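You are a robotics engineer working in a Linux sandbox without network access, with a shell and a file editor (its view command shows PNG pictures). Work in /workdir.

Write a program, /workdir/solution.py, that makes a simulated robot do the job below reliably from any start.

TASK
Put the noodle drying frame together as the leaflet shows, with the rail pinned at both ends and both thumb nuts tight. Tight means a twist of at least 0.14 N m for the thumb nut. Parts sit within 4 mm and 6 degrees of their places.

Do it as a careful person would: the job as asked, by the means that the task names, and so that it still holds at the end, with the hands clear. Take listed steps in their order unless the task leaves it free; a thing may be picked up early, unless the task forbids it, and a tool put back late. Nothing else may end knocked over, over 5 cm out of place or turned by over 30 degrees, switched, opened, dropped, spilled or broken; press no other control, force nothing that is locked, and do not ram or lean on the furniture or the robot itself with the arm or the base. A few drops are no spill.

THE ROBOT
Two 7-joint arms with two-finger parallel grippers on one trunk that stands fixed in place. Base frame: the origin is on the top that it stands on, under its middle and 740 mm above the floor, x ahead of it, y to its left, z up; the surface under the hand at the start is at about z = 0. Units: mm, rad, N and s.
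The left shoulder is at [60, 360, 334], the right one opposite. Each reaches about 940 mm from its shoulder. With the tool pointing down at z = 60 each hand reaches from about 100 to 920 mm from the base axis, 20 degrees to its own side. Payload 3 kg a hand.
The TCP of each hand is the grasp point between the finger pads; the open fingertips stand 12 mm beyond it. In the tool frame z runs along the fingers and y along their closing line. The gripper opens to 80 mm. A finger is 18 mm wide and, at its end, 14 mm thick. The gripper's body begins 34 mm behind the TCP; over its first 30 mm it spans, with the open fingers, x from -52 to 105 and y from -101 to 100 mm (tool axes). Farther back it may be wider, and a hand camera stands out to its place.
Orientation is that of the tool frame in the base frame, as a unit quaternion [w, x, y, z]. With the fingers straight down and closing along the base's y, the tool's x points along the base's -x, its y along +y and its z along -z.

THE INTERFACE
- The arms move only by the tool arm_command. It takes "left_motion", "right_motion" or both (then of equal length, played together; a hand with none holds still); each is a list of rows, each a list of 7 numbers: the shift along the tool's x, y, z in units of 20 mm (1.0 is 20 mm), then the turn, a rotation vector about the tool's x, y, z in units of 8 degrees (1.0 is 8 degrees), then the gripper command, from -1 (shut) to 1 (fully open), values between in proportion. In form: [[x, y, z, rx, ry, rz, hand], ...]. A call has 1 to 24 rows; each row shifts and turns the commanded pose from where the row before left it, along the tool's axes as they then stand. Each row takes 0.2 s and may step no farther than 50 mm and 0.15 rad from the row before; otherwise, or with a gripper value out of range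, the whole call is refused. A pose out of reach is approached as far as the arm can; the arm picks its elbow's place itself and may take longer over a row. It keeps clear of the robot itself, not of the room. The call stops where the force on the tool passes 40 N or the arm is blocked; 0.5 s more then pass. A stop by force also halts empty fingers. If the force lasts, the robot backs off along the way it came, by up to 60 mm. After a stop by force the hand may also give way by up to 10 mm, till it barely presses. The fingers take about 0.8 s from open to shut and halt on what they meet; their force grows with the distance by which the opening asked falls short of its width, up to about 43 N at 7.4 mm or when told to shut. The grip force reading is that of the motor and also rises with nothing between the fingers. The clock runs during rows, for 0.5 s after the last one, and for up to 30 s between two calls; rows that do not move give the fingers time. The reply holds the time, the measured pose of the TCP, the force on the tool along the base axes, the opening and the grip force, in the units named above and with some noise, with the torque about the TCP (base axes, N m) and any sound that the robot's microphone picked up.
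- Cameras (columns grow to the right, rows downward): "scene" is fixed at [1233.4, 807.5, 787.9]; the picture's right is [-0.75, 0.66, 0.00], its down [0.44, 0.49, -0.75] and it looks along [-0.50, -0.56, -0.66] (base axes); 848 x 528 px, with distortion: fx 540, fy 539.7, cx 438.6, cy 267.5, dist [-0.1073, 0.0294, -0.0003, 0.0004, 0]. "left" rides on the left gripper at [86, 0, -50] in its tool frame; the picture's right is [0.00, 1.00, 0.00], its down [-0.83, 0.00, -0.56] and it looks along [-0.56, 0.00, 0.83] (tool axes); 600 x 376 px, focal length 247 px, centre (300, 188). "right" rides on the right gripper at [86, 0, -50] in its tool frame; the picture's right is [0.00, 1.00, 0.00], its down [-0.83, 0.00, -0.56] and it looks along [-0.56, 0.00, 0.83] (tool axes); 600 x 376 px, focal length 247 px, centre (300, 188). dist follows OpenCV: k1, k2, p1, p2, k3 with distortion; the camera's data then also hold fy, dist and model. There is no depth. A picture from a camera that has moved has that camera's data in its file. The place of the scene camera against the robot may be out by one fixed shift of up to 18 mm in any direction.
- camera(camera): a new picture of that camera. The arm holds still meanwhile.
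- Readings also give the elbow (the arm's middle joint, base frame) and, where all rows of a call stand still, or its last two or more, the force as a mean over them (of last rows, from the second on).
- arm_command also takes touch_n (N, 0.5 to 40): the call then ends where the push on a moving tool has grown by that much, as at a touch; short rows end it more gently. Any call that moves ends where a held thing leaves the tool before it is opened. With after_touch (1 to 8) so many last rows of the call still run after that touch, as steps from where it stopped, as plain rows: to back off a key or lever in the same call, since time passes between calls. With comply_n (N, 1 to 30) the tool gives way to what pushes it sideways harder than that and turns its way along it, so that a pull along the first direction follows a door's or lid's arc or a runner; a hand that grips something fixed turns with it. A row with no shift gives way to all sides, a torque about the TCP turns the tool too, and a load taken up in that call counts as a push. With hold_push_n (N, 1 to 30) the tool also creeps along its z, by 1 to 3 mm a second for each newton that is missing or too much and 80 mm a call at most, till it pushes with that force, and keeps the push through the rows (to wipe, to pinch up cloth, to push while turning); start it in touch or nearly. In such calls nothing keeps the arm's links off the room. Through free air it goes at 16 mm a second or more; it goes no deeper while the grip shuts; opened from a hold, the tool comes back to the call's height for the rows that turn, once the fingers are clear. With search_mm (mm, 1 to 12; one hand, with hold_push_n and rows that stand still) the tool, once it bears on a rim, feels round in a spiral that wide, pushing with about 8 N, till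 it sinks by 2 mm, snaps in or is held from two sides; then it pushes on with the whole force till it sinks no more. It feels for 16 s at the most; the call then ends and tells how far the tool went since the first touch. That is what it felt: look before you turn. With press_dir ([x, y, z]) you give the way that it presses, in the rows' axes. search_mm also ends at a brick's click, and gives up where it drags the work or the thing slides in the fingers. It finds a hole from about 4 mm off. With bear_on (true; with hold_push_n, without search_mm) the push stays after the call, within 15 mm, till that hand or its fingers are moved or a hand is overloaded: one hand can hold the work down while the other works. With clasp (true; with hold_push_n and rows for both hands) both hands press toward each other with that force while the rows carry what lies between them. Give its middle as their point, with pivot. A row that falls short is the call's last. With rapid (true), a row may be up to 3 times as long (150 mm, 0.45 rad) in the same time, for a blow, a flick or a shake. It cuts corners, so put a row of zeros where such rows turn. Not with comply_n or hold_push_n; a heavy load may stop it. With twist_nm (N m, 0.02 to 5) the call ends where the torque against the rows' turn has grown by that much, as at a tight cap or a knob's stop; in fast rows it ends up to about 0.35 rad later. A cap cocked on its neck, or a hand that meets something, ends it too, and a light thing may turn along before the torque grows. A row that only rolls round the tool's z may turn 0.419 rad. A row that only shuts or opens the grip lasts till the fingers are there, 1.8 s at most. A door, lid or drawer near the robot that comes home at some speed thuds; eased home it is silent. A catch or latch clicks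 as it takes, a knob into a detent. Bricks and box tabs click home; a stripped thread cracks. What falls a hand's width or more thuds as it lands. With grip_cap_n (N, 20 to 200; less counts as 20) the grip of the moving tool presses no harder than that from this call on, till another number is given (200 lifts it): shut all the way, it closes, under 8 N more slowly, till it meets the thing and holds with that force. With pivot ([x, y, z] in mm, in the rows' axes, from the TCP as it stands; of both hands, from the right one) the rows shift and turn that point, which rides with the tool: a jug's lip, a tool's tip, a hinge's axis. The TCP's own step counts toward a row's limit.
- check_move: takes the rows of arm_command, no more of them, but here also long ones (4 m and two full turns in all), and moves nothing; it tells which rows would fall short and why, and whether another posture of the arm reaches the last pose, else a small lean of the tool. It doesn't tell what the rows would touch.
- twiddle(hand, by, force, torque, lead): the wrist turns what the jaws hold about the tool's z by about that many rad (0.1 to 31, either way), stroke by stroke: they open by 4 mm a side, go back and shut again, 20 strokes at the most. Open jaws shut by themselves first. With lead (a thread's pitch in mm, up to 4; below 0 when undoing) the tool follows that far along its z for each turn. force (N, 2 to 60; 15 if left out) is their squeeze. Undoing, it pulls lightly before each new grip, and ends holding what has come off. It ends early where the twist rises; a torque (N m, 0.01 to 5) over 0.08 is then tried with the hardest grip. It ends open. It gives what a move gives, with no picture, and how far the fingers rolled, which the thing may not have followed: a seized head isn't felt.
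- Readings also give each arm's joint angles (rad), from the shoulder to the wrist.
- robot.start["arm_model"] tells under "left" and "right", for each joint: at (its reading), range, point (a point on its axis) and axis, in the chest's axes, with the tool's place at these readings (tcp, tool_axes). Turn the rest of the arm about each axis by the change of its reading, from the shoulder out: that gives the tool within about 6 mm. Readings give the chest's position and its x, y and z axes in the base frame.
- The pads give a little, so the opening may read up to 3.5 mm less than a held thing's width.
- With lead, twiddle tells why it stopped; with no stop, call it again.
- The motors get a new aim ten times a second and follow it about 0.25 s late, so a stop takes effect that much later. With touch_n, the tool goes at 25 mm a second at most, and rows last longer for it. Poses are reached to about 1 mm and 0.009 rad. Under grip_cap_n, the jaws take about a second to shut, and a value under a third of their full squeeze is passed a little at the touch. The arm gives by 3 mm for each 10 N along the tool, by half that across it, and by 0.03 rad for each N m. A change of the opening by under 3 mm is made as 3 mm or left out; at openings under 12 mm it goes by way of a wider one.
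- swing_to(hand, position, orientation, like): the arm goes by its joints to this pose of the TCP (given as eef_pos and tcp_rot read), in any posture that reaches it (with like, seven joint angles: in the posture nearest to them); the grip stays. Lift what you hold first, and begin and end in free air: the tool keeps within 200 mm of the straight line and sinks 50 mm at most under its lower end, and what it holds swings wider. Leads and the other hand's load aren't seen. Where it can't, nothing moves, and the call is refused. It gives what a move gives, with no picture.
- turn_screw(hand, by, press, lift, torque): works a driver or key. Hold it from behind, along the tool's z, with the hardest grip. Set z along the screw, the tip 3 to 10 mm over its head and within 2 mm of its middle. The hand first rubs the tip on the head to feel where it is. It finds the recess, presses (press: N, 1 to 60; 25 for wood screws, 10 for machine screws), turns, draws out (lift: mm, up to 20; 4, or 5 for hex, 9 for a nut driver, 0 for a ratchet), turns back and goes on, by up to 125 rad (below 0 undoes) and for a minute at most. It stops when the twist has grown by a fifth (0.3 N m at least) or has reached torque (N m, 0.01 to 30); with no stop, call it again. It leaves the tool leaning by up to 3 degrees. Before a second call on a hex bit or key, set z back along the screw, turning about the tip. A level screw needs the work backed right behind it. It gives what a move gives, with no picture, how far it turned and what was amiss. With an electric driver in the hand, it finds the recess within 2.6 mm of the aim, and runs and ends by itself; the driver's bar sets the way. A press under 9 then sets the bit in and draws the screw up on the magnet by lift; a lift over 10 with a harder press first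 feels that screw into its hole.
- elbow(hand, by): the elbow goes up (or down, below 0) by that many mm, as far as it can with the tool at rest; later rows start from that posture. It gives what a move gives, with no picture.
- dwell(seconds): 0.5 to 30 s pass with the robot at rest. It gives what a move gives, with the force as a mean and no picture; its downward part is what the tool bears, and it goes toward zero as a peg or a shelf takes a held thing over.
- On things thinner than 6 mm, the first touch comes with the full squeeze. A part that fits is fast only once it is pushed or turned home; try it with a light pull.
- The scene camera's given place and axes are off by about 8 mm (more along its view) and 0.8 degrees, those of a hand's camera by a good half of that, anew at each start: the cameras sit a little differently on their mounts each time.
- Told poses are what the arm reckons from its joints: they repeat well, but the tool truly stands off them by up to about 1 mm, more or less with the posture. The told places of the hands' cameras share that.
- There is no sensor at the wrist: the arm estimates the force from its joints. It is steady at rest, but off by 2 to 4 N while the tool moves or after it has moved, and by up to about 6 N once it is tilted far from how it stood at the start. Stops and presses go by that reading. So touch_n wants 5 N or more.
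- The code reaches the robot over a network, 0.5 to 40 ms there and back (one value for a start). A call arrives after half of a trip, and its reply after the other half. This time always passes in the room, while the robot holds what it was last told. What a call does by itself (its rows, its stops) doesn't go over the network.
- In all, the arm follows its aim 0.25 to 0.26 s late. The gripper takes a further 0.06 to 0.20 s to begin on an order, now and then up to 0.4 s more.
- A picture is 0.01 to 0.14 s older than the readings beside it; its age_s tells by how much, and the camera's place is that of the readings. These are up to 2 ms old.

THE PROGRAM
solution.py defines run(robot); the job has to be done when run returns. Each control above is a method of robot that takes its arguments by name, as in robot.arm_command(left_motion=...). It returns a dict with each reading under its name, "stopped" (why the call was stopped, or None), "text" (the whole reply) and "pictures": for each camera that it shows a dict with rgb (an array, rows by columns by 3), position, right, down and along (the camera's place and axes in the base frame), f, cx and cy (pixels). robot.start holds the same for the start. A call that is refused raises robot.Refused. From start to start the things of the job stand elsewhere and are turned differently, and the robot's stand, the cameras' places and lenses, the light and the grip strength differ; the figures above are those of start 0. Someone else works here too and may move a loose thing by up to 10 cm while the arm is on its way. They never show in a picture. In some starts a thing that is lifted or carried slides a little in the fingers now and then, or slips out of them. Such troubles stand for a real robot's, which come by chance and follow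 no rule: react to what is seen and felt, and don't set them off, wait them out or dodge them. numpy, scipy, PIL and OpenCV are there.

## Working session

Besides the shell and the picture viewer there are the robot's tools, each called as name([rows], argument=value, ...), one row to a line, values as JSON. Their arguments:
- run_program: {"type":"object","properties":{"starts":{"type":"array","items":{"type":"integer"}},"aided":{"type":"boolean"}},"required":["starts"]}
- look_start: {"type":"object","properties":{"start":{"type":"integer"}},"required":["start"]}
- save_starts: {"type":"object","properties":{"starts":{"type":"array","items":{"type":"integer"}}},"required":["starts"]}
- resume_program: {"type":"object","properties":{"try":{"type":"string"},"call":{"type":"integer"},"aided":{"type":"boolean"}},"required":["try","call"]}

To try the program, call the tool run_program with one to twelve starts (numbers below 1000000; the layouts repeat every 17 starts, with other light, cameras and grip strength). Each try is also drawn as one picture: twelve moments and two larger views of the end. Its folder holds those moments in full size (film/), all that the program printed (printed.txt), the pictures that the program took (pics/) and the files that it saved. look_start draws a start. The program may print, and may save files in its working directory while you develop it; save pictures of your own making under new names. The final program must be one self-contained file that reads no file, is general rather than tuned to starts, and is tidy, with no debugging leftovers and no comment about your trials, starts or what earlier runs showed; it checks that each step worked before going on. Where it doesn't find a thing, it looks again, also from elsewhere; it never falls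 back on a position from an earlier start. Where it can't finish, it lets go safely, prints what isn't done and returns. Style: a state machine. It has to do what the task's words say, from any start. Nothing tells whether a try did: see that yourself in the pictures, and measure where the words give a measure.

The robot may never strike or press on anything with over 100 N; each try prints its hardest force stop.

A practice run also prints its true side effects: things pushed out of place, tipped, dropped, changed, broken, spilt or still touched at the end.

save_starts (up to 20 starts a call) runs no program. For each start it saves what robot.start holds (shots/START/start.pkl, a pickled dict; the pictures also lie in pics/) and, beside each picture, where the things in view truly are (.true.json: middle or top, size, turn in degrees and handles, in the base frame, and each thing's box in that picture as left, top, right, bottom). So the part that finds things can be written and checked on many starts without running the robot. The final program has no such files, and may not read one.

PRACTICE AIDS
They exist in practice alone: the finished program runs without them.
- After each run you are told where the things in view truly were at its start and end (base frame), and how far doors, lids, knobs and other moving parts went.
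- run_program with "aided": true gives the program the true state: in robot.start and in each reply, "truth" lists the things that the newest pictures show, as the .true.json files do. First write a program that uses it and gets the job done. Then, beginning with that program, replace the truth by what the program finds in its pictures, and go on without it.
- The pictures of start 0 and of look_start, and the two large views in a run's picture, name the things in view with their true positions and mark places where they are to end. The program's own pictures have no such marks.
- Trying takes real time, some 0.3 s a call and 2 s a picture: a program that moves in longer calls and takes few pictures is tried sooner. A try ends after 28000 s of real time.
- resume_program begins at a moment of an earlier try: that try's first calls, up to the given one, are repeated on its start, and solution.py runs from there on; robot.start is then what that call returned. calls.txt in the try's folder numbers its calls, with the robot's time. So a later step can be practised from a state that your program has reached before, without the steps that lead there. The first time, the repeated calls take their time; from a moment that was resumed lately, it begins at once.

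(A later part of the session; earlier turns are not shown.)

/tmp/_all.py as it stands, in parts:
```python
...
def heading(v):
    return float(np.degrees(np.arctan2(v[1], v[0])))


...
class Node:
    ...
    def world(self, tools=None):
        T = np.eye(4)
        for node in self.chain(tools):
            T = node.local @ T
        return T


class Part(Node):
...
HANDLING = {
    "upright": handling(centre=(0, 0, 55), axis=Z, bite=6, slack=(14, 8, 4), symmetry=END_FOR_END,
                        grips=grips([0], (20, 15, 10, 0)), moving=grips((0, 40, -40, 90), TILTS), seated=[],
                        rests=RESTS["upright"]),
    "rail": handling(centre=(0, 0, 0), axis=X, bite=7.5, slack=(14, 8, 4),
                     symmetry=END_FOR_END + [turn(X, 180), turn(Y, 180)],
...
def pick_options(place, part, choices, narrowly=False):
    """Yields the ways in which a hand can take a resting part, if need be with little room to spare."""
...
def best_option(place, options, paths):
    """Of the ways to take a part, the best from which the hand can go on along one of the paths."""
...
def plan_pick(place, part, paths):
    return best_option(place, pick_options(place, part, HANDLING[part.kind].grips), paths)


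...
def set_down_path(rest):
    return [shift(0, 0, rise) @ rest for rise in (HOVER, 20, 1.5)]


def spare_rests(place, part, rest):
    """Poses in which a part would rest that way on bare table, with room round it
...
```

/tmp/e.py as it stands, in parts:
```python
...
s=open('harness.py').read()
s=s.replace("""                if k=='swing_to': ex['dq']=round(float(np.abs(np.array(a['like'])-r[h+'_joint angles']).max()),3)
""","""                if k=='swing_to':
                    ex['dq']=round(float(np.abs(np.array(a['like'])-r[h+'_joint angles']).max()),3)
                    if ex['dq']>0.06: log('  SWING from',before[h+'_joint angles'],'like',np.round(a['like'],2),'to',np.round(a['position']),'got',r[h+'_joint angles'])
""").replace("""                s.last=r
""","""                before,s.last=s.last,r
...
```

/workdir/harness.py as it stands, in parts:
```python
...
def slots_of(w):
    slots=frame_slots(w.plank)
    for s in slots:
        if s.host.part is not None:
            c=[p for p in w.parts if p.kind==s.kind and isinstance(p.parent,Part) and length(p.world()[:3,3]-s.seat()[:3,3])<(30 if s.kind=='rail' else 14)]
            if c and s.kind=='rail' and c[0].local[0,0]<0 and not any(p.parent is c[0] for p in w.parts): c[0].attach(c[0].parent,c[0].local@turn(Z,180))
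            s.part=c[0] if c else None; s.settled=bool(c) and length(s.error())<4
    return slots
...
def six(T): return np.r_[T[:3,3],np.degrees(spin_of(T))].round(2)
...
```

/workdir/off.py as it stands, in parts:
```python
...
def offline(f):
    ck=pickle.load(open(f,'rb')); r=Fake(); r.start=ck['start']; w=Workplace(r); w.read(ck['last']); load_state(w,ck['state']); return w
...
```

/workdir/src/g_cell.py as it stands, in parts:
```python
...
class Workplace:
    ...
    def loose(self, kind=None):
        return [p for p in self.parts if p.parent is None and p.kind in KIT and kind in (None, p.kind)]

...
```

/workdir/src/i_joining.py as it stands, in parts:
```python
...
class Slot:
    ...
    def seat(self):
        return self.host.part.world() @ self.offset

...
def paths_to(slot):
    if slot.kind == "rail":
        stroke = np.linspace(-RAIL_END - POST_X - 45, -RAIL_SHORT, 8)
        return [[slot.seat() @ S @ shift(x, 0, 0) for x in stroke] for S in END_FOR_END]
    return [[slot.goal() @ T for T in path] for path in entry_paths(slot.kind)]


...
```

```bash
cd /workdir && cat src/e_arm.py src/f_hands.py; cat off.py dev.py go.sh harness.py
```

```text
# ----------------------------------------------------------------------------
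# The arms: kinematics, bulk and paths
# ----------------------------------------------------------------------------

DOWN = pose(np.diag([-1.0, 1.0, -1.0]))
OPEN = 80.0


def fingers(opening):
    g = opening / 2
    return Boxes.spanning(*[(both(x), (side * (g + y0), side * (g + y1)), z) for side in both(1)
                            for x, y0, y1, z in ((9, 0, 14, (-6, 12)), (10, 6, 20, (-16, -6)),
                                                 (10.5, 11, 26, (-36, -16)))])


def palm(hand):
    """The hand without its fingers."""
    knob = (-48, 48 if hand == "left" else -48, -130)
    return Boxes.joined([
        Boxes.spanning((both(20), both(102), (-120, -34)), rounded=6),
        Boxes.spanning(((-52, -28), both(16), (-82, -45))),
        Boxes([shift(87, 0, -66) @ turn(Y, -34)], [(14, 14, 14)]),
        Boxes.capsule((20, 0, -92), (80, 0, -72), 7),
        Boxes.spanning((both(44), both(44), (-185, -95)), rounded=28),
        Boxes.capsule((0, 0, -134), knob, 26)])


class Arm:
    """An arm whose links and palm are padded by the room that they are to be given."""

    LEVERS = np.array([800, 800, 500, 600, 330, 330, 200.0])

    def __init__(self, start, hand, link_room=8.0, palm_room=3.0):
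        model = start["arm_model"][hand]
        chest = pose(np.array(start["chest axes"], float).T, start["chest position"])
        self.hand = hand
        self.rest = np.array(model["at"], float)
        self.low, self.high = np.array(model["range"], float).T
        self.points = carry(chest, model["point"])
        self.axes = unit(np.array(model["axis"], float) @ chest[:3, :3].T)
        self.crosses = np.array([np.cross(np.eye(3), a) for a in self.axes])
        self.tool = chest @ pose(Rotation.from_matrix(np.array(model["tool_axes"]).T).as_matrix(), model["tcp"])
        self.palm = palm(hand).grown(palm_room)
        self.links = self.link_capsules(link_room)
        self.base = Boxes.capsule(self.points[0], self.points[0] * (1, 1, 0), 100)
        self.random = np.random.default_rng(0)

    def link_capsules(self, room):
        """(joint, capsules) of the links, as they stand at the model's own readings."""
        shoulder, _, upper, elbow, wrist, _, flange = self.points
        up, forward = unit(upper - shoulder), -self.axes[4] * np.sign(self.axes[4] @ (elbow - wrist))
        tool_z = self.tool[:3, 2]
        out = unit(flange - wrist - tool_z * ((flange - wrist) @ tool_z))
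        mirror = -1 if self.hand == "left" else 1
        side = mirror * np.cross(out, tool_z)
        hinge = mirror * np.cross(unit(elbow - upper), -up)
        head = wrist + 88 * out
        layout = [(1, shoulder, upper - 90 * up, 64),
                  (2, upper - 90 * up, elbow + 45 * hinge, 62), (2, elbow - 60 * hinge, elbow + 60 * hinge, 58),
                  (3, elbow - 45 * hinge, wrist - 290 * forward, 60),
                  (4, wrist - 290 * forward, wrist - 200 * forward + 10 * side, 57),
                  (4, wrist - 190 * forward + 40 * side, wrist - 90 * forward + 85 * side, 44),
                  (4, wrist - 90 * forward + 85 * side, wrist + 85 * side, 46),
                  (4, wrist - 5 * side, wrist + 80 * side, 54),
                  (5, wrist, head - 10 * tool_z, 52), (5, head + 10 * tool_z, head - 38 * tool_z, 48)]
        return [(joint, Boxes.capsule(a, b, radius + room)) for joint, a, b, radius in layout]

    def motions(self, q):
        """How each link has moved from the model's posture: (..., 7, 4, 4)."""
        angle = (np.asarray(q, float) - self.rest)[..., None, None]
        R = np.eye(3) + np.sin(angle) * self.crosses + (1 - np.cos(angle)) * (self.crosses @ self.crosses)
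        G = np.zeros(R.shape[:-2] + (4, 4))
        G[..., :3, :3], G[..., 3, 3] = R, 1
        G[..., :3, 3] = self.points - (R @ self.points[..., None])[..., 0]
        for j in range(1, 7):
            G[..., j, :, :] = G[..., j - 1, :, :] @ G[..., j, :, :]
        return G

    def forward(self, q):
        return self.motions(q)[..., 6, :, :] @ self.tool

    def jacobian(self, q):
        """The tool's poses and Jacobians, with lengths in units of 300 mm."""
        G = self.motions(q)
        T = G[:, 6] @ self.tool
        axes = (G[..., :3, :3] @ self.axes[..., None])[..., 0]
        points = (G[..., :3, :3] @ self.points[..., None])[..., 0] + G[..., :3, 3]
        J = np.concatenate([np.cross(axes, T[:, None, :3, 3] - points) / 300, axes], axis=2)
        return T, J.transpose(0, 2, 1)

    def solve(self, targets, q, rounds):
        """Joint angles for the target poses, found from q, and which of them were reached."""
        q, busy = q.copy(), np.arange(len(q))
        for _ in range(rounds):
            T, J = self.jacobian(q[busy])
            turned = Rotation.from_matrix(targets[busy, :3, :3] @ T[:, :3, :3].transpose(0, 2, 1))
            error = np.hstack([(targets[busy, :3, 3] - T[:, :3, 3]) / 300, turned.as_rotvec()])
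            size = np.linalg.norm(error, axis=1)
            far = size > 1e-3
            busy, J, error, size = busy[far], J[far], error[far], size[far, None, None]
            if not len(busy):
                break
            damped = J @ J.transpose(0, 2, 1) + np.eye(6) * (1e-4 + 0.05 * np.minimum(size, 1))
            step = (J.transpose(0, 2, 1) @ np.linalg.solve(damped, error[..., None]))[..., 0]
            step /= np.maximum(np.abs(step).max(1, keepdims=True) / 0.5, 1)
            q[busy] = np.clip(q[busy] + step, self.low + 0.05, self.high - 0.05)
        reached = np.ones(len(q), bool)
        reached[busy] = False
        return q, reached

    def seeds(self, targets, count):
        way = targets[:, :2, 3] - self.points[0, :2]
        bearing = np.arctan2(way[:, 1], way[:, 0]) * self.axes[0, 2]
        q = np.tile([0, 0.5, 0, 1.8, 0, 0.8, 0], (len(targets), count, 1))
        swivel = self.random.uniform(-1, 1, count)
        q[..., 0], q[..., 2] = bearing[:, None] - 0.8 * swivel, swivel
        q[..., 4] = self.random.permutation(np.linspace(-2.2, 2.2, count))
        q[..., 6] = self.random.permutation(np.linspace(self.low[6] + 0.6, self.high[6] - 0.6, count))
        return q

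    def link_bulk(self, q):
        G = self.motions(q)
        return Boxes.joined([boxes.moved(G[..., joint, :, :]) for joint, boxes in self.links])

    def hand_bulk(self, opening, load=Boxes()):
        return Boxes.joined([self.palm, fingers(opening), load])

    def bulk(self, q, hand_bulk):
        return Boxes.joined([self.link_bulk(q), hand_bulk.moved(self.forward(q))])

    def strain(self, q):
        """How awkward postures are: near a joint's limit, stretched out or near singular."""
        room = np.minimum(q - self.low, self.high - q)
        J = self.jacobian(q)[1]
        agility = np.sqrt(np.maximum(np.linalg.eigvalsh(J @ J.transpose(0, 2, 1))[:, 0], 0))
        cost = (12 * (np.maximum(0.55 - room, 0) ** 2).sum(1) + 4 * np.maximum(1.1 - q[:, 3], 0) ** 2
                + 0.25 * q[:, 2] ** 2 + 0.05 * q[:, 4] ** 2 + 40 * np.maximum(0.25 - agility, 0) ** 2)
        return np.where((room.min(1) < 0.15) | (q[:, 3] < 0.68) | (agility < 0.05), np.inf, cost)

    def postures(self, routes, obstacles, near=None, tries=14):
        """For routes (n, waypoints, 4, 4) of the tool: the cost of the best way to
        follow each (inf if there is none) and its joint angles at the waypoints.
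        Where the links only just fail to keep clear, more postures are tried."""
        count, steps = routes.shape[:2]
        seeds = self.seeds(routes[:, 0], tries)
        if near is not None:
            seeds[:, 0] = near
        owner = np.repeat(np.arange(count), tries)
        q, cost = np.zeros((len(owner), steps, 7)), np.zeros(len(owner))
        alive, last = np.arange(len(owner)), seeds.reshape(-1, 7)
        for k in range(steps):
            if not len(alive):
                break
            found, reached = self.solve(routes[owner[alive], k], last, 15 if k else 35)
            if k:
                reached &= np.abs(found - last).max(1) < 0.9
            alive, last = alive[reached], found[reached]
            if len(alive):
                cost[alive] = np.maximum(cost[alive], self.strain(last))
                fine = np.isfinite(cost[alive])
                alive, last = alive[fine], last[fine]
                q[alive, k] = last
        total = np.full(len(owner), np.inf)
        if len(alive):
            gap = self.link_bulk(q[alive]).gaps(obstacles, 35).min((1, 2))
            total[alive] = np.where(gap > 0, cost[alive] + (1 - gap / 35) ** 2 * 1.5, np.inf)
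            if near is not None:
                total[alive] += 0.04 * ((q[alive, 0] - near) ** 2).sum(1)
        best = total.reshape(count, tries).argmin(1) + np.arange(count) * tries
        costs, joints = total[best], q[best]
        if len(alive) and -15 < gap.max() <= 0 and tries < 50:
            close = np.unique(owner[alive][gap > -15])
            costs[close], joints[close] = self.postures(routes[close], obstacles, near, 80)
        return costs, joints

    def path(self, start, goal, hand_bulk, obstacles, over=None, margin=16.0):
        """Joint waypoints from start to goal that keep clear of the obstacles, or None.
        If it easily can, the tool stays over the area ((x0, x1), (y0, y1))."""
        levers = self.LEVERS + np.linalg.norm(hand_bulk.poses[:, :3, 3], axis=1).max() * (np.arange(7) > 3) * 0.5

        def gaps(q):
            bulk = self.bulk(q, hand_bulk)
            gap = bulk.gaps(obstacles, margin)
            own = len(self.links)
            gap[:, own:] = np.minimum(gap[:, own:], hand_bulk.moved(self.forward(q)).gaps(self.base, margin))
            return gap

        ends = gaps(np.array([start, goal]))
        places = self.forward(np.array([start, goal]))[:, :3, 3]

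        def free(a, b, area=None):
            q = np.linspace(a, b, int(length((b - a) * levers) / 14) + 2)
            if area is not None:
                track, bounds = self.forward(q)[:, :2, 3], np.vstack([places[:, :2], np.transpose(area)])
                if (track < bounds.min(0) - 10).any() or (track > bounds.max(0) + 10).any():
                    return False
            need = np.minimum(margin, np.minimum(*[
                gap + 0.08 * np.maximum(np.linalg.norm((q - end) * levers, axis=1, keepdims=True) - 10, 0)
                for gap, end in zip(ends, (start, goal))])) - 0.5
            return all((gaps(q[k::4]) >= need[k::4]).all() for k in range(min(4, len(q))))

        def via(share, level, straight):
            """The posture so far along the way, at least this high, and over the straight line if asked."""
            q = start + share * (goal - start)
            T = self.forward(q)
            rise = max(level - T[2, 3], 0)
            spot = np.r_[(places[0] + share * (places[1] - places[0]))[:2], level] if straight else T[:3, 3] + rise * Z
            found, reached = self.solve(pose(T[:3, :3], spot)[None], q[None], 25)
            return found[0] if reached[0] else q + (0, -rise / 700, 0, 0, 0, 0, 0)

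        def shortened(points, area=None):
            result, k = [points[0]], 0
            while k < len(points) - 1:
                k = next(j for j in range(len(points) - 1, k, -1) if j == k + 1 or free(points[k], points[j], area))
                result.append(points[k])
            return result

        top = places[:, 2].max()
        for area in [None] if over is None else [over, None]:
            if free(start, goal, area):
                return [start, goal]
            for level in (top, *(h for h in (120, 200, 280, 360, 440) if h > top + 20)):
                shares = (0, 0.5, 1) if area is None else (0, 0.25, 0.5, 0.75, 1)
                points = [start, *(via(share, level, area is not None) for share in shares), goal]
                if all(free(*leg, area) for leg in zip(points, points[1:])):
                    return shortened(points, area)
        trees = [[start]], [[goal]]
        for k in range(400):
            aim = np.clip(start + (goal - start) * self.random.random() + self.random.normal(0, 0.6, 7),
                          self.low + 0.2, self.high - 0.2)
            grown, other = trees[k % 2], trees[1 - k % 2]
            branch = min(grown, key=lambda b: length((b[-1] - aim) * levers))
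            step = aim - branch[-1]
            aim = branch[-1] + step * min(1, self.random.uniform(60, 400) / length(step * levers))
            if free(branch[-1], aim):
                grown.append(branch + [aim])
                meeting = min(other, key=lambda b: length((b[-1] - aim) * levers))
                if free(aim, meeting[-1]):
                    points = grown[-1] + meeting[::-1]
                    return shortened(points[::-1] if k % 2 else points)
        return None
# ----------------------------------------------------------------------------
# The hands: readings and moves
# ----------------------------------------------------------------------------

LEG = np.array([0.4, 0.4, 0.5, 0.5, 0.55, 0.55, 0.85])     # rad: longer swings stray from their planned way


class Trouble(Exception):
    """A step did not work out."""


class NoRoom(Trouble):
    """An arm has no way to where it is wanted."""


def tool_turn(yaw, tilt):
    """The tool pointing down, tilted about its closing line and turned about the
    vertical. With a tilt above 0 the camera swings down and looks flatter."""
    return turn(Z, yaw) @ turn(Y, -tilt) @ DOWN


def between(waypoints, step, degrees):
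    """Poses that lead through the waypoints by steps no larger than these."""
    poses = [waypoints[0]]
    for a, b in zip(waypoints, waypoints[1:]):
        distance, angle = apart(a, b)
        count = max(1, int(np.ceil(max(distance / step, angle / degrees))))
        poses += [blend(a, b, (k + 1) / count) for k in range(count)]
    return poses


class Hand:
    def __init__(self, robot, name, report):
        self.robot, self.name, self.report = robot, name, report
        self.arm = Arm(robot.start, name)
        self.slim_arm = Arm(robot.start, name, link_room=1.5, palm_room=0.7)
        self.read(robot.start)
        self.aim = self.pose                # the commanded pose
        self.opening = self.gap             # the commanded opening
        self.told_mount = inverse(self.pose) @ camera_pose(robot.start["pictures"][name])
        self.mount = Node(self.told_mount, name)
        self.side = 1 if name == "left" else -1
        self.load, self.held_width, self.parked = None, 0.0, False

    def read(self, reply):
        def reading(key):
            return np.array(reply[f"{self.name}_{key}"], float)

        self.pose = pose(Rotation.from_quat(np.roll(reading("tcp_rot"), -1)).as_matrix(), reading("eef_pos"))
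        self.joints, self.force, self.moment = reading("joint angles"), reading("ft_force"), reading("moment")
        self.gap = float(np.clip(reading("finger_gap"), 0, OPEN))

    def call(self, control, **arguments):
        reply = getattr(self.robot, control)(**arguments)
        self.report(reply)
        distance, angle = apart(self.aim, self.pose)
        if reply["stopped"] or distance > 6 or angle > 3:
            self.aim = self.pose
        if self.load and self.gap < self.held_width - 6.5:
            raise Trouble(f"the {self.load.kind} has slipped out of the fingers")
        return reply

    def load_bulk(self):
        return self.load.shape.hull.moved(self.load.local) if self.load else Boxes()

    def hand_bulk(self):
        return self.arm.hand_bulk(self.gap, self.load_bulk())

    def bulk(self):
        return self.arm.bulk(self.joints, self.hand_bulk())

    def glide(self, *targets, step=30.0, rest=0, **options):
        """Straight moves of the tool through the targets; tells why they stopped, if they did."""
        poses = between([self.aim, *targets], step, min(step / 5 + 1, 7.5))
        poses += poses[-1:] * rest
        for first in range(0, len(poses) - 1, 24):
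            chunk = poses[first:first + 25]
            moves = [inverse(a) @ b for a, b in zip(chunk, chunk[1:])]
            rows = [np.r_[m[:3, 3] / 20, np.degrees(spin_of(m)) / 8, self.opening / 40 - 1].tolist() for m in moves]
            self.aim = chunk[-1]
            stopped = self.call("arm_command", **{f"{self.name}_motion": rows}, **options)["stopped"]
            if stopped or self.aim is not chunk[-1]:
                return stopped or "the arm fell short"
        return None

    def set_fingers(self, opening):
        self.opening = float(np.clip(opening, 0, OPEN))
        self.glide(self.aim, rest=1)

    def open(self):
        if self.opening < OPEN - 1:
            self.set_fingers(OPEN)

    def swing(self, joints, target=None):
        """One short move by the joints, made in halves where it is refused."""
        before, self.aim = self.aim, self.arm.forward(joints) if target is None else target
        orientation = np.roll(Rotation.from_matrix(self.aim[:3, :3]).as_quat(), 1)
        try:
            stopped = self.call("swing_to", hand=self.name, position=self.aim[:3, 3].tolist(),
                                orientation=orientation.tolist(), like=np.asarray(joints).tolist())["stopped"]
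        except self.robot.Refused as refusal:
            self.aim = before
            if np.abs(joints - self.joints).max() < 0.15:
                raise Trouble(f"the {self.name} arm would not swing: {refusal}") from None
            self.swing((self.joints + joints) / 2)
            return self.swing(joints, target)
        if stopped:
            raise Trouble(f"the {self.name} arm did not get there: {stopped}")

    def follow(self, path, target):
        """Swings through joint waypoints to a pose; gives up where the arm takes another posture."""
        legs = [q for a, b in zip(path, path[1:]) for q in np.linspace(a, b, int(max(abs(b - a) / LEG)) + 2)[1:]]
        for joints in legs[:-1]:
            self.swing(joints)
            if np.abs(self.joints - joints).max() > 0.15:
                return False
        self.swing(legs[-1], target)
        return np.abs(self.joints - legs[-1]).max() < 0.4
from dev import *
import time
_cwd=os.getcwd(); os.chdir('/tmp'); CK=None; exec(open('/workdir/harness.py').read()); os.chdir(_cwd); LOG=sys.stdout
class Fake: pass
def offline(f):
    ck=pickle.load(open(f,'rb')); r=Fake(); r.start=ck['start']; w=Workplace(r); w.read(ck['last']); load_state(w,ck['state']); return w
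def why(hand,route,opening,obst):
    route=np.array(route); g=hand.arm.hand_bulk(opening).moved(route).gaps(obst,8)
    c,q=hand.arm.postures(route[None],obst,None,30); c2,q2=hand.arm.postures(route[None],Boxes(),None,30)
    return 'gaps',g.min(1).round(1),'box',g.argmin(1),'cost',c.round(2),'free',c2.round(2)
import glob,os,pickle,json,sys
LOG=sys.stdout
_src=''.join(open(f).read()+'\n\n' for f in sorted(glob.glob('/workdir/src/*.py')))
open('/tmp/_all.py','w').write(_src)
exec(compile(_src,'/tmp/_all.py','exec'))
np.set_printoptions(precision=2,suppress=True,linewidth=170)
def pk(f): return pickle.load(open(f,'rb'))['pic']
def load(i): return pickle.load(open(f'/workdir/shots/{i}/start.pkl','rb'))
def truth(i):
    d={}
    for c in ('scene','left','right'):
        for t in json.load(open(f'/workdir/shots/{i}/pics/000_{c}.true.json'))['things']:
            d[(t['name'],tuple(t['centre']))]=t
    return [d[k] for k in sorted(d)]
def draw(view,parts,sc=2,crop=None):
    im=cv2.resize(view.rgb,None,fx=sc,fy=sc,interpolation=cv2.INTER_CUBIC)
    for p in parts:
        m=view.match(p,parts,1.5)
        px=view.project(carry(p.world(view.tools),m.points))
        for q,e in zip(px,m.errors):
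            cv2.circle(im,tuple(int(round(x)) for x in (q+.5)*sc-.5),1,(0,255,0) if abs(e)<.5 else (255,255,0) if abs(e)<1 else (255,0,255),-1)
    if crop: im=im[crop[1]*sc:crop[3]*sc,crop[0]*sc:crop[2]*sc]
    return im
def save(ims,out='/workdir/v/a.png',cols=2):
    h=max(i.shape[0] for i in ims); w=max(i.shape[1] for i in ims)
    ims=[np.pad(i,((0,h-i.shape[0]+2),(0,w-i.shape[1]+2),(0,0))) for i in ims]
    while len(ims)%cols: ims.append(ims[0]*0)
    cv2.imwrite(out,np.vstack([np.hstack(ims[k:k+cols]) for k in range(0,len(ims),cols)])[...,::-1])
def face(view,T,o,eu,ev,u0,u1,v0,v1,s=10,grid=5):
    us=(np.arange(u0*s,u1*s)+0.)/s; vs=np.arange(v0*s,v1*s)/s
    V,U=np.meshgrid(vs,us,indexing='ij')
    P=carry(T,np.array(o,float)+U[...,None]*np.array(eu,float)+V[...,None]*np.array(ev,float))
    im=cv2.remap(view.rgb,view.project(P).astype('f4'),None,cv2.INTER_CUBIC)
    ov=im.copy(); gu=range(int(np.ceil(u0/grid))*grid,int(u1),grid); gv=range(int(np.ceil(v0/grid))*grid,int(v1),grid)
    for u in gu: ov[:,int((u-u0)*s)]=(0,255,255)
    for v in gv: ov[int((v-v0)*s)]=(0,255,255)
    im=cv2.addWeighted(im,.7,ov,.3,0)
    for u in gu: cv2.putText(im,str(u),(int((u-u0)*s)+1,10),0,.35,(255,255,255),1)
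    for v in gv: cv2.putText(im,str(v),(0,int((v-v0)*s)-1),0,.35,(255,255,255),1)
    return im
def kept(f,mounts=None):
    d=pickle.load(open(f,'rb')); mounts={} if mounts is None else mounts
    m=mounts.setdefault(d['owner'],Node(d['mount'],d['owner']))
    v=View(dict(rgb=d['rgb'],f=d['focal'][0],fy=d['focal'][1],cx=d['centre'][0]+.5,cy=d['centre'][1]+.5,dist=d['dist']),m,{k:Node(T) for k,T in d['tools'].items()},Boxes(*d['bulk']))
    v.name=os.path.basename(f)[:-4]; v.extra=d; return v
def fitin(im,w=540):
    return cv2.resize(im,(w,int(w*im.shape[0]/im.shape[1])),interpolation=cv2.INTER_AREA)
def stateparts(s):
    P=[Part(k,T) for k,T,_,_ in s['parts']]
    for p,(_,_,par,ex) in zip(P,s['parts']): p.parent=P[par] if isinstance(par,int) else par
    return P
def withstate(f):
    v=kept(f); s=v.extra['state']; v.table_colour=s['colours'].get(v.mount.parent or 'scene'); return v,stateparts(s)
#!/bin/bash
# go.sh STOP [ck.pkl] [PATIENCE]
cd /workdir; echo "STOP=$1; Job.PATIENCE=${3:-2}" > /tmp/stop.py; python3 build.py xj.py /tmp/stop.py ${2#-}
import pickle,time as _time
np.set_printoptions(precision=2,suppress=True,linewidth=200)
LOG=open('log.txt','w',buffering=1)
def log(*a): print(*a,file=LOG)
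class Spy:
    def __init__(s,robot): s._r=robot; s.start=robot.start; s.Refused=robot.Refused; s.n=0; s.truth={}; s.time=0; s.last=robot.start; s.note(robot.start)
    def note(s,r):
        if r.get('truth'): s.lasttruth=r['truth']
    def __getattr__(s,k):
        f=getattr(s._r,k)
        def g(**a):
            try: r=f(**a)
            except s.Refused as e:
                log('REFUSED',k,e,np.round(a.get('position',0)),np.round(a.get('like',0),2),s.last.get(a.get('hand','left')+'_joint angles')); raise
            s.n+=1; s.note(r)
            if k=='camera':
                log(f'#{s.n} camera',a['camera']); s.pic=r['pictures'][a['camera']]
            else:
                before,s.last=s.last,r
                h=a.get('hand') or ('left' if 'left_motion' in a else 'right')
                ex={x:(np.round(y,2).tolist() if isinstance(y,(list,float)) else y) for x,y in a.items() if x not in('hand','position','orientation','like','left_motion','right_motion')}
                if k=='arm_command': ex['rows']=len(a[h+'_motion'])
                if k=='swing_to':
                    ex['dq']=round(float(np.abs(np.array(a['like'])-r[h+'_joint angles']).max()),3)
                    if ex['dq']>0.06: log('  SWING from',before[h+'_joint angles'],'like',np.round(a['like'],2),'to',np.round(a['position']),'got',r[h+'_joint angles'])
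                log(f"#{s.n} t={r['time']:.1f} {k[:5]} {h[0]} {r[h+'_eef_pos']} F{r[h+'_ft_force']} gap {r[h+'_finger_gap']}",ex,('STOP '+r['stopped'].split('): ')[-1][:34]) if r['stopped'] else '')
                extra=[l for l in r['text'].split('\n') if l and not l.startswith(('left_','right_','time','chest','truth','stopped','left joints allow','right joints allow','stops so far'))]
                if extra: log('    ',' | '.join(extra)[:400])
            return r
        return g
def keep(view,name,**more):
    d=dict(rgb=view.rgb,focal=view.focal,centre=view.centre,dist=view.distortion,mount=view.mount.local,owner=view.mount.parent,tools={k:n.local for k,n in view.tools.items()},bulk=(view.bulk.poses,view.bulk.halves,view.bulk.radii),**more)
    pickle.dump(d,open(name+'.pkl','wb'))
import base64,zlib
_N=[0]
_oldpic=Workplace.picture
def _pic(self,camera):
    v=_oldpic(self,camera); _N[0]+=1; v.name=f'v{_N[0]:03d}{camera[0]}'; log('   =',v.name); VIEWS.append((v,self)); return v
VIEWS=[]
Workplace.picture=_pic
def dump_state(w):
    idx={id(p):k for k,p in enumerate(w.parts)}
    return dict(parts=[(p.kind,p.local.copy(),idx.get(id(p.parent),p.parent if isinstance(p.parent,str) else None),{k:v for k,v in vars(p).items() if k not in('kind','local','parent','shape')}) for p in w.parts],
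        hands={n:dict(mount=h.mount.local,told=h.told_mount,aim=h.aim,opening=h.opening,parked=h.parked,held=h.held_width,load=idx.get(id(h.load))) for n,h in w.hands.items()},scene=w.scene_camera,colours=w.table_colours,bare=None if w.bare_table is None else np.packbits(w.bare_table),top=w.table_top)
def flush():
    for v,w in VIEWS: keep(v,v.name,state=dump_state(w))
    VIEWS.clear()
_oldcall=Hand.call
def _call(self,control,**a):
    flush(); return _oldcall(self,control,**a)
Hand.call=_call
def checkpoint(w,name,**more):
    r=w.robot; st={k:v for k,v in r.start.items() if k not in('pictures','truth','text')}
    st['pictures']={c:{k:v for k,v in p.items() if k!='rgb'} for c,p in r.start['pictures'].items()}
    pickle.dump(dict(state=dump_state(w),start=st,call=r.n,last={k:v for k,v in r.last.items() if k not in('pictures','truth','text')},**more),open(f'ck_{name}.pkl','wb')); log('CHECKPOINT',name,'call',r.n,'cpu',round(_time.process_time(),1))
def load_state(w,s):
    w.parts=[Part(k,T) for k,T,_,_ in s['parts']]
    for p,(_,_,par,ex) in zip(w.parts,s['parts']): p.parent=w.parts[par] if isinstance(par,int) else par; vars(p).update(ex)
    for p in w.parts:
        if p.parent is not None and p.anchor is None: p.anchor=p.local if isinstance(p.parent,str) else shift(np.sign(p.local[0,3])*POST_X,0,PLANK_TOP)
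    w.plank=next((p for p in w.parts if p.kind=='plank'),None)
    for n,d in s['hands'].items():
        h=w.hands[n]; h.mount.local,h.told_mount,h.aim,h.opening,h.parked=d['mount'],d['told'],d['aim'],d['opening'],d['parked']; h.held_width=d.get('held',0); h.load=None if d['load'] is None else w.parts[d['load']]
    w.scene_camera=s['scene']; w.table_colours=s['colours']; w.unseen=Boxes()
    G=ground(REACH,4)
    if 'top' in s: w.bare_table=np.unpackbits(s['bare'])[:G[...,0].size].reshape(G.shape[:2])>0; w.table_top=s['top']
    else:
        O=ground(((150,980),(-800,900)),4); b=np.unpackbits(s['bare'])[:O[...,0].size].reshape(O.shape[:2]); w.table_top=np.percentile(O[b>0][:,:2],(.7,99.3),axis=0).T
        w.bare_table=cv2.medianBlur(sample(b,(G[...,:2]-(150,-800))/4),3)>0
def resumed(robot):
    ck=pickle.loads(zlib.decompress(base64.b64decode(CK))); robot.start=ck['start']; robot.n=ck['call']; robot.last=ck['last']
    w=Workplace(robot); w.read(ck['last']); load_state(w,ck['state']); _N[0]=ck['call']; return w,ck
def slots_of(w):
    slots=frame_slots(w.plank)
    for s in slots:
        if s.host.part is not None:
            c=[p for p in w.parts if p.kind==s.kind and isinstance(p.parent,Part) and length(p.world()[:3,3]-s.seat()[:3,3])<(30 if s.kind=='rail' else 14)]
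            if c and s.kind=='rail' and c[0].local[0,0]<0 and not any(p.parent is c[0] for p in w.parts): c[0].attach(c[0].parent,c[0].local@turn(Z,180))
            s.part=c[0] if c else None; s.settled=bool(c) and length(s.error())<4
    return slots
def truths(robot,*names): return [(t['name'],t['centre'],{k:v for k,v in t.items() if k not in('name','centre','box','size')}) for t in getattr(robot,'lasttruth',[]) if any(n in t['name'] for n in names)]
def six(T): return np.r_[T[:3,3],np.degrees(spin_of(T))].round(2)
_oldread=Workplace.read
TRACK=[]
def _read(self,reply):
    _oldread(self,reply); TRACK.append((getattr(self.robot,'n',0),{n:(h.joints,h.gap) for n,h in self.hands.items()}))
    if 'leant' in reply.get('text','') or reply.get('stopped'):
        for n,h in self.hands.items():
            g=h.arm.link_bulk(h.joints).gaps(self.obstacles(),60)
            if g.min()<30: log('   near',n,h.joints.tolist(),g.round(0))
Workplace.read=_read
def shares(result):
    parts=list(dict.fromkeys(m.part for m in result.matches)); out={}
    for p in parts:
        if result.expected(p)>3: out.setdefault(p.kind,[]).append('%.2f/%d'%(result.share(p),result.expected(p)))
    return ' '.join(k+' '+','.join(v) for k,v in out.items())
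_oldmeasure=measure_frame
def measure_frame(*a,**k):
    r=_oldmeasure(*a,**k); log('  fit',shares(r)); return r
```

```bash
cd /workdir && grep -n "STATE\|PLAN\|TROUBLE\|CHECKPOINT\|FETCH\|SEEK\|GONE\|  grip\|SLID" runs/042_start100/log.txt | cut -c1-220 | head -60; ls runs/042_start100/*.pkl | grep ck; cat xj.py
```

```text
1:STATE survey
71:STATE choose
72:CHECKPOINT 00 call 49 cpu 17.7
73:FETCH nut 1.9532158667154418 True
74:PLAN nut right 0.63 [772.88 -53.29  -0.  ] [ -0.     0.    16.   179.32 -15.69   0.  ] [ 552. -454.    0.] cpu 37.8
75:STATE pick
94:STATE relay
100:  grip nut 0.82 55
109:STATE choose
110:FETCH nut 3.750069614710606 False
111:PLAN nut right 0.89 [827.11 -56.25  -0.01] [  -0.      0.     18.68 -172.99  -15.13  -38.35] [ 696. -454.    0.] cpu 58.1
112:STATE pick
124:STATE relay
129:  grip nut 0.87 48
138:STATE choose
139:FETCH pin inf False
140:PLAN upright left 0.56 [781.01 280.66   8.04] [  -8.82   -0.     55.   -147.44   -0.02 -103.24] False cpu 74.0
141:STATE pick
157:GONE upright [ 774.29  268.12    7.81 -126.26    2.17  126.28]
158:TROUBLE something has been moved
159:STATE recover
162:STATE inspect
176:STATE choose
188:SEEK 774.2873293786677 268.1191194084418 [('nut', [696.0, -454.0, 0.0, 0.0, 0.0, 0.0], 0.88), ('upright', [724.38, 310.85, 8.01, 126.66, 1.36, -126.66], 0.94)] []
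189:FETCH pin inf False
190:PLAN upright left 0.18 [832.35 369.3    8.03] [  -8.82   -0.     55.   -147.44   -0.01 -103.24] False cpu 108.3
191:STATE pick
202:STATE join
205:  grip upright 1.0 95
211:SLID [-49.28   0.26  26.57  -0.2  109.57  -0.07] [-54.53   0.36  28.71  -0.11 108.74  -0.09] 0.3126911750435718 0.9256407781467809
230:STATE choose
231:CHECKPOINT 01 call 136 cpu 109.6
232:PLAN upright left 4.19 [724.38 310.85   8.01] [  -8.85   -0.     55.   -103.24   -0.   -147.45] [ 468.1 -285.9    8. ] cpu 138.6
233:STATE pick
247:STATE relay
248:TROUBLE the upright cannot be brought to its place as it is held
249:STATE recover
251:STATE inspect
267:STATE choose
268:STATE put_aside
274:  grip upright 0.93 118
283:STATE choose
284:PLAN upright left 4.9 [504.1 542.1   8. ] [ -9.48   0.   -35.    76.07   0.   163.14] [ 468.1 -177.9    8. ] cpu 165.3
285:STATE pick
296:TROUBLE the fingers missed the upright
297:STATE recover
300:STATE inspect
316:STATE choose
317:PLAN upright left 4.93 [504.07 542.31   9.63] [  -8.98   -0.    -35.    -76.04   -0.   -163.15] [ 468.1 -177.9    8. ] cpu 192.8
318:STATE pick
329:TROUBLE the fingers missed the upright
330:STATE recover
333:STATE inspect
350:STATE choose
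351:PLAN upright left 5.23 [503.87 542.63   9.96] [  -8.98   -0.    -35.01  -76.01   -0.   -163.16] [ 468.1 -177.9    8. ] cpu 220.3
352:STATE pick
363:TROUBLE the fingers missed the upright
364:STATE recover
367:STATE inspect
383:STATE choose
runs/042_start100/ck_00.pkl
runs/042_start100/ck_01.pkl
def judge(robot):
    things={}
    for c in ('left','right','scene'):
        for t in robot.camera(camera=c).get('truth') or []: things[(t['name'],tuple(t['centre']))]=t
    things=list(things.values()); pl=[t for t in things if 'plank' in t['name']]
    if not pl: return
    P=inverse(shift(*pl[0]['centre'][:2],0)@turn(Z,pl[0]['yaw']))
    places={'upright':[(s*116,0,118.5) for s in (-1,1)],'rail':[(0,0,97.5)],'pin':[(s*134,0,101.5) for s in (-1,1)],'arm':[(s*116,0,209) for s in (-1,1)],'nut':[(s*116,0,228) for s in (-1,1)],'rod':[(0,y,216.8) for y in NOTCHES]}
    out=[]
    for k,ps in places.items():
        c=np.array([carry(P,t['centre']) for t in things if t['name'].endswith(k)]).reshape(-1,3)
        out.append(k+' '+' '.join('%.1f'%np.linalg.norm(c-p,axis=1).min() if len(c) else '-' for p in ps))
    ang={k:[round((t['yaw']-pl[0]['yaw']+90)%180-90) for t in things if t['name'].endswith(k)] for k in ('upright','rail','arm','rod')}
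    log('JUDGE',' | '.join(out),'t',robot.last['time'],'yaw',*ang.values())
def run(robot):
    robot=Spy(robot)
    try:
        if CK:
            w,ck=resumed(robot); job=Job.__new__(Job); job.place=w; job.slots=slots_of(w); job.slot=job.plan=None; job.troubles=0; job.fetched=[]; job.inspected=False; job.robot=robot; state=job.choose
        else: job=Job(robot); state=job.survey
        old=Job.choose; seen=[None]
        def choose(self):
            n=sum(s.part is not None for s in self.slots)
            if n!=seen[0]:
                if seen[0] is not None or not CK: checkpoint(self.place,'%02d'%n)
                seen[0]=n
            if n>=STOP and n<15 and all(s.settled for s in self.slots if s.part): return None
            return old(self)
        Job.choose=choose
        if CK: state=job.choose
        job.run(state)
        judge(robot)
    finally: flush()
```

```bash
cd /workdir && sed -n 228,283p runs/042_start100/log.txt | cut -c1-200; ls runs/042_start100/pics | head -3; ls runs/042_start100 | head -40 | tr '\n' ' '
```

```text
  fit plank 0.99/246 upright 0.90/167
seated upright [-0.42  0.14 -0.28  0.05 -0.2  -0.23] host [567.39  77.48  -0.28   0.01  -0.01  82.54]
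STATE choose
CHECKPOINT 01 call 136 cpu 109.6
PLAN upright left 4.19 [724.38 310.85   8.01] [  -8.85   -0.     55.   -103.24   -0.   -147.45] [ 468.1 -285.9    8. ] cpu 138.6
STATE pick
#137 t=301.8 swing l [588.7, 239.1, 280.0] F[1.2, 1.1, 3.6] gap 79.8 {'dq': 0.003} 
#138 t=303.2 swing l [575.5, 230.9, 251.5] F[-0.5, 0.3, 2.6] gap 79.8 {'dq': 0.016} 
#139 t=304.6 swing l [603.5, 258.4, 247.3] F[-0.7, -1.1, 1.9] gap 79.8 {'dq': 0.037} 
#140 t=305.9 swing l [669.8, 309.6, 280.4] F[-0.7, 0.9, 0.8] gap 79.8 {'dq': 0.053} 
#141 t=307.2 swing l [670.3, 309.3, 72.7] F[-1.0, 1.0, 2.1] gap 79.8 {'dq': 0.009} 
#142 camera left
   = v036l
#143 camera scene
   = v037s
#144 t=309.1 arm_c l [669.4, 308.6, 62.7] F[0.5, -0.6, 1.7] gap 59.8 {'rows': 4} 
#145 t=311.9 arm_c l [669.4, 308.9, 18.1] F[-1.3, 0.7, -0.4] gap 59.8 {'touch_n': 15, 'rows': 11} 
#146 t=313.7 arm_c l [669.4, 308.8, 18.1] F[-1.1, 0.4, 1.5] gap 45.8 {'rows': 2} 
#147 t=315.0 arm_c l [669.7, 308.6, 72.9] F[0.6, -0.3, -1.0] gap 45.8 {'rows': 4} 
STATE relay
TROUBLE the upright cannot be brought to its place as it is held
STATE recover
#148 t=316.6 dwell r [330.3, -720.1, 380.2] F[-0.8, -0.9, 0.9] gap 79.4 {'seconds': 1} 
STATE inspect
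#149 t=318.8 swing l [648.1, 613.6, 237.3] F[0.0, 1.1, -0.6] gap 45.8 {'dq': 0.004} 
#150 t=320.1 swing l [695.4, 394.1, 279.3] F[0.9, 1.6, -1.0] gap 45.8 {'dq': 0.007} 
#151 t=322.2 swing l [658.4, 171.0, 324.0] F[-0.3, -0.4, -0.5] gap 45.8 {'dq': 0.016} 
#152 t=323.7 swing l [537.8, -26.9, 372.2] F[0.1, 0.6, -3.1] gap 45.8 {'dq': 0.021} 
#153 camera left
   = v038l
#154 t=325.8 swing l [590.4, 85.7, 358.0] F[-0.7, 0.1, 0.4] gap 45.8 {'dq': 0.005} 
#155 t=327.2 swing l [626.7, 202.0, 358.5] F[-1.1, 0.8, 1.7] gap 45.8 {'dq': 0.01} 
#156 camera left
   = v039l
#157 camera scene
   = v040s
  fit plank 0.99/154 upright 0.90/127
  skew [np.float64(-0.17)]
  inspect upright [ 0.05  0.03  0.02 -0.03 -0.12 -0.17] 0.9 115 [0.98 0.93]
STATE choose
STATE put_aside
#158 t=330.3 swing l [629.1, 305.1, 238.5] F[0.2, -0.1, 1.1] gap 45.8 {'dq': 0.005} 
#159 t=331.6 swing l [572.4, 417.1, 136.5] F[-1.4, 1.4, 1.6] gap 45.8 {'dq': 0.009} 
#160 t=332.9 swing l [464.5, 502.3, 62.5] F[0.1, 0.1, 1.1] gap 45.8 {'dq': 0.007} 
#161 camera left
   = v041l
  grip upright 0.93 118
#162 t=336.4 arm_c l [464.8, 502.1, 18.2] F[-0.4, 1.0, 0.7] gap 45.8 {'touch_n': 7, 'rows': 14} STOP the force on the tool changed by a
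#163 t=337.5 arm_c l [464.8, 502.1, 18.1] F[-0.3, 1.0, 1.7] gap 57.8 {'rows': 2} 
#164 t=339.1 arm_c l [474.1, 511.3, 55.8] F[0.9, 0.6, 1.5] gap 57.8 {'rows': 5} 
#165 t=340.2 arm_c l [474.1, 511.3, 55.7] F[0.9, 0.6, 1.5] gap 79.8 {'rows': 2} 
#166 camera left
   = v042l
#167 camera scene
   = v043s
STATE choose
000_left.json
000_left.png
000_right.json
calls.txt ck_00.pkl ck_01.pkl film film.png log.txt pics printed.txt solution.py v001s.pkl v002l.pkl v003l.pkl v004r.pkl v005r.pkl v006r.pkl v007r.pkl v008r.pkl v009l.pkl v010l.pkl v011l.pkl v012r.pkl v013s.pkl v014r.pkl v015r.pkl v016s.pkl v017r.pkl v018s.pkl v019r.pkl v020r.pkl v021s.pkl v022l.pkl v023s.pkl v024l.pkl v025l.pkl v026s.pkl v027l.pkl v028l.pkl v029s.pkl v030l.pkl v031s.pkl 
```

```bash
cd /workdir && cat > t_.py <<'E'
from off import *
w=offline('runs/042_start100/ck_01.pkl'); slots=slots_of(w)
print('top',w.table_top)
for p in w.parts: print(p.kind,six(p.world()))
up=w.loose('upright')[0]; slot=[s for s in slots if s.kind=='upright' and not s.part][0]
print('slot',six(slot.seat()))
opts=list(pick_options(w,up,HANDLING['upright'].moving))
for o in opts: print(o.hand.name,round(o.cost,2),six(o.grip),o.width)
t=time.time()
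for way in HANDLING['upright'].rests:
  rests=spare_rests(w,up,way)
  fut=copy.copy(w); others=[p for p in w.parts if p is not up]
  for r in rests:
    plan=best_option(w,opts,[set_down_path(r)])
    fut.parts=others+[Part('upright',r)]
    on=plan_pick(fut,fut.parts[-1],paths_to(slot))
    print(six(r)[:2],round(heading(r[:3,2])),plan and (plan.hand.name,round(plan.cost,2)),on and (on.hand.name,round(on.cost,2)))
print(time.time()-t)
E
python3 t_.py
```

```text
top [[ 172.  896.]
 [-646.  754.]]
leaflet [407.98  84.87   0.02  -0.01  -0.    11.26]
plank [567.39  77.48  -0.28   0.01  -0.01  82.54]
block [826.86 119.64   0.07   0.     0.    78.21]
upright [582.25 192.09  27.47   0.19  -0.14  82.31]
rail [724.18  66.68   9.92  -0.01  -0.01  89.52]
arm [754.8  505.42   0.01   0.     0.    98.55]
arm [714.31 440.65   0.02   0.    -0.    88.07]
rod [ 705.96 -140.15   16.07    0.03   -0.    176.71]
rod [ 695.63 -310.78   16.     -0.01    0.    176.61]
rod [ 693.56 -350.79   15.97    0.     -0.    176.6 ]
rod [ 698.17 -266.39   16.02   -0.01    0.    176.63]
rod [ 703.53 -182.31   16.06    0.      0.    176.67]
rod [ 700.98 -224.49   16.06   -0.      0.    176.64]
pin [812.75 110.65   9.   -91.77  51.38  91.77]
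pin [833.04 281.16  29.     0.    -0.   -12.71]
nut [ 552. -454.    0.    0.    0.    0.]
nut [ 696. -454.    0.    0.    0.    0.]
upright [ 724.38  310.85    8.01  126.66    1.36 -126.66]
slot [552.33 -37.55  27.69   0.01  -0.01  82.54]
left 0.76 [-6.49 -0.   55.   -0.   90.    0.  ] 46.000000000028216
left 0.45 [  -6.49   -0.     55.   -127.28   -0.   -127.28] 46.000000000028216
left 1.04 [ -8.85  -0.    55.    -0.   110.     0.  ] 46.000000000028216
left 0.68 [  -8.85   -0.     55.   -103.24   -0.   -147.45] 46.000000000028216
left 1.38 [-8.85 -0.   55.   -0.   70.    0.  ] 46.000000000028216
left 0.83 [  -8.85   -0.     55.   -147.45   -0.   -103.24] 46.000000000028216
left 1.86 [-6.49 -0.   95.   -0.   90.    0.  ] 46.000000000028216
left 1.67 [  -6.49   -0.     15.   -127.28   -0.   -127.28] 46.000000000028216
left 3.04 [ -8.85  -0.    95.    -0.   110.     0.  ] 46.000000000028216
left 1.58 [  -8.85   -0.     15.   -103.24   -0.   -147.45] 46.000000000028216
left 2.66 [-8.85 -0.   95.   -0.   70.    0.  ] 46.000000000028216
left 2.41 [  -8.85   -0.     15.   -147.45   -0.   -103.24] 46.000000000028216
left 3.19 [-6.49 -0.   15.   -0.   90.    0.  ] 46.000000000028216
left 2.66 [  -6.49   -0.     95.   -127.28   -0.   -127.28] 46.000000000028216
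left 3.04 [ -8.85  -0.    15.    -0.   110.     0.  ] 46.000000000028216
left 3.06 [  -8.85   -0.     95.   -103.24   -0.   -147.45] 46.000000000028216
left 3.39 [-8.85 -0.   15.   -0.   70.    0.  ] 46.000000000028216
left 3.4 [  -8.85   -0.     95.   -147.45   -0.   -103.24] 46.000000000028216
left 3.99 [ -8.85  -0.   145.    -0.    70.     0.  ] 46.000000000028216
[504.1 542.1] -135 ('left', np.float64(0.64)) None
[673. 338.] 180 ('left', np.float64(0.48)) None
[540.1 349.9] 135 ('left', np.float64(0.54)) None
[480. 567.] -90 ('left', np.float64(0.51)) None
[612.1 313.9] 135 ('left', np.float64(0.45)) None
[516. 361.] 90 ('left', np.float64(0.47)) None
[504.1 421.9] 135 ('left', np.float64(0.7)) None
[565. 554.] 180 ('left', np.float64(0.45)) None
[565. 374.] 180 ('left', np.float64(0.49)) None
[503. 338.] 0 ('left', np.float64(0.45)) None
[516. 495.] -90 ('left', np.float64(0.45)) None
[540.1 470.1] -135 ('left', np.float64(0.51)) None
[576.1 578.1] -135 ('left', np.float64(0.45)) None
[491.9 434.1] -45 ('left', np.float64(0.77)) None
[529. 446.] 180 ('left', np.float64(0.69)) None
[637. 590.] 180 ('left', np.float64(0.45)) None
[493. 518.] 180 ('left', np.float64(0.69)) None
[467. 590.] 0 ('left', np.float64(0.59)) None
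[745. 302.] 180 ('left', np.float64(0.81)) None
[491.9 457.9] 45 ('left', np.float64(0.45)) None
[ 480. -189.] -90 ('left', np.float64(4.95)) ('right', np.float64(0.46))
[468.1 614.1] -135 ('left', np.float64(0.66)) None
[444. 397.] 90 ('left', np.float64(1.02)) None
[529. 626.] 180 ('left', np.float64(0.45)) None
[419.9 470.1] -45 ('left', np.float64(1.07)) None
[419.9 421.9] 45 ('left', np.float64(0.83)) None
[539. 626.] 0 ('left', np.float64(0.65)) None
[575. 302.] 0 ('left', np.float64(1.19)) None
[408. 603.] -90 ('left', np.float64(0.8)) None
[468.1 493.9] 135 ('left', np.float64(0.76)) None
[395. 554.] 0 ('left', np.float64(0.67)) None
[383.9 542.1] -45 ('left', np.float64(1.19)) None
[709. 626.] 180 ('left', np.float64(0.45)) None
[ 444. -261.] -90 None ('right', np.float64(0.8))
[468.1 313.9] 135 ('left', np.float64(0.89)) None
[648.1 614.1] -135 ('left', np.float64(0.45)) None
[ 468.1 -177.9] -135 None ('right', np.float64(2.16))
[457. 590.] 180 ('left', np.float64(0.69)) None
[ 480. -359.] 90 None ('right', np.float64(3.26))
[540.1 650.1] -135 ('left', np.float64(0.45)) None
[ 444. -431.] 90 None ('right', np.float64(3.55))
[611. 662.] 0 ('left', np.float64(0.66)) None
[601. 662.] 180 ('left', np.float64(0.45)) None
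[527.9 529.9] 45 ('left', np.float64(0.45)) None
[516. 639.] -90 ('left', np.float64(0.45)) None
[480. 469.] 90 ('left', np.float64(0.49)) None
[540.1 529.9] 135 ('left', np.float64(0.45)) None
[ 468.1 -285.9] -135 ('left', np.float64(2.53)) ('right', np.float64(1.59))
[431. 662.] 0 ('left', np.float64(0.69)) None
[432.1 506.1] -135 ('left', np.float64(1.02)) None
[395. 374.] 0 ('left', np.float64(0.86)) None
[396.1 650.1] -135 ('left', np.float64(0.69)) None
[359. 626.] 0 ('left', np.float64(0.69)) None
[419.9 614.1] -45 ('left', np.float64(0.6)) None
[ 468.1 -370.1] 135 None ('right', np.float64(4.22))
[432.1 385.9] 135 ('left', np.float64(1.4)) None
[ 468.1 -478.1] 135 None ('right', np.float64(2.96))
[457. 410.] 180 ('left', np.float64(1.01)) None
[347.9 457.9] 45 ('left', np.float64(1.09)) None
[ 372. -225.] -90 None ('right', np.float64(2.31))
[673. 338.] 180 None None
[540.1 349.9] 135 None None
[504.1 542.1] -135 None None
[612.1 313.9] 135 None None
[516. 361.] 90 None None
[516. 531.] -90 None None
[504.1 421.9] 135 None None
[503. 338.] 0 None None
[565. 590.] 180 None None
[684.1 277.9] 135 None None
[601. 374.] 180 None None
[576.1 578.1] -135 None None
[444. 567.] -90 None None
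[527.9 434.1] -45 None None
[540.1 470.1] -135 None None
[673. 590.] 180 None None
[529. 518.] 180 None None
[467. 590.] 0 None None
[529. 410.] 180 None None
[491.9 421.9] 45 None None
[455.9 470.1] -45 None None
[745. 302.] 180 None None
[539. 626.] 0 None None
[ 480. -189.] -90 None None
[468.1 614.1] -135 None None
[493. 626.] 180 None None
[444. 397.] 90 None None
[648.1 614.1] -135 None None
[527.9 493.9] 45 None None
[ 444. -261.] -90 None None
[419.9 542.1] -45 None None
[575. 302.] 0 None None
[468.1 493.9] 135 None None
[395. 554.] 0 None None
[552. 603.] -90 None None
[419.9 457.9] 45 None None
[552. 433.] 90 None None
[468.1 313.9] 135 None None
[444. 289.] 90 None None
[ 504.1 -370.1] 135 None None
[ 468.1 -177.9] -135 None None
[480. 639.] -90 None None
[745. 626.] 180 None None
[637. 662.] 180 None None
[ 480. -395.] 90 None None
[431. 374.] 0 None None
[540.1 650.1] -135 None None
[347.9 578.1] -45 None None
[611. 662.] 0 None None
[431. 662.] 0 None None
[419.9 349.9] 45 None None
[372. 603.] -90 None None
[359. 626.] 0 None None
[493. 338.] 180 None None
[480. 469.] 90 None None
[ 444. -467.] 90 None None
[457. 554.] 180 None None
[ 468.1 -285.9] -135 None None
[540.1 529.9] 135 None None
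[432.1 506.1] -135 None None
48.599310874938965
```

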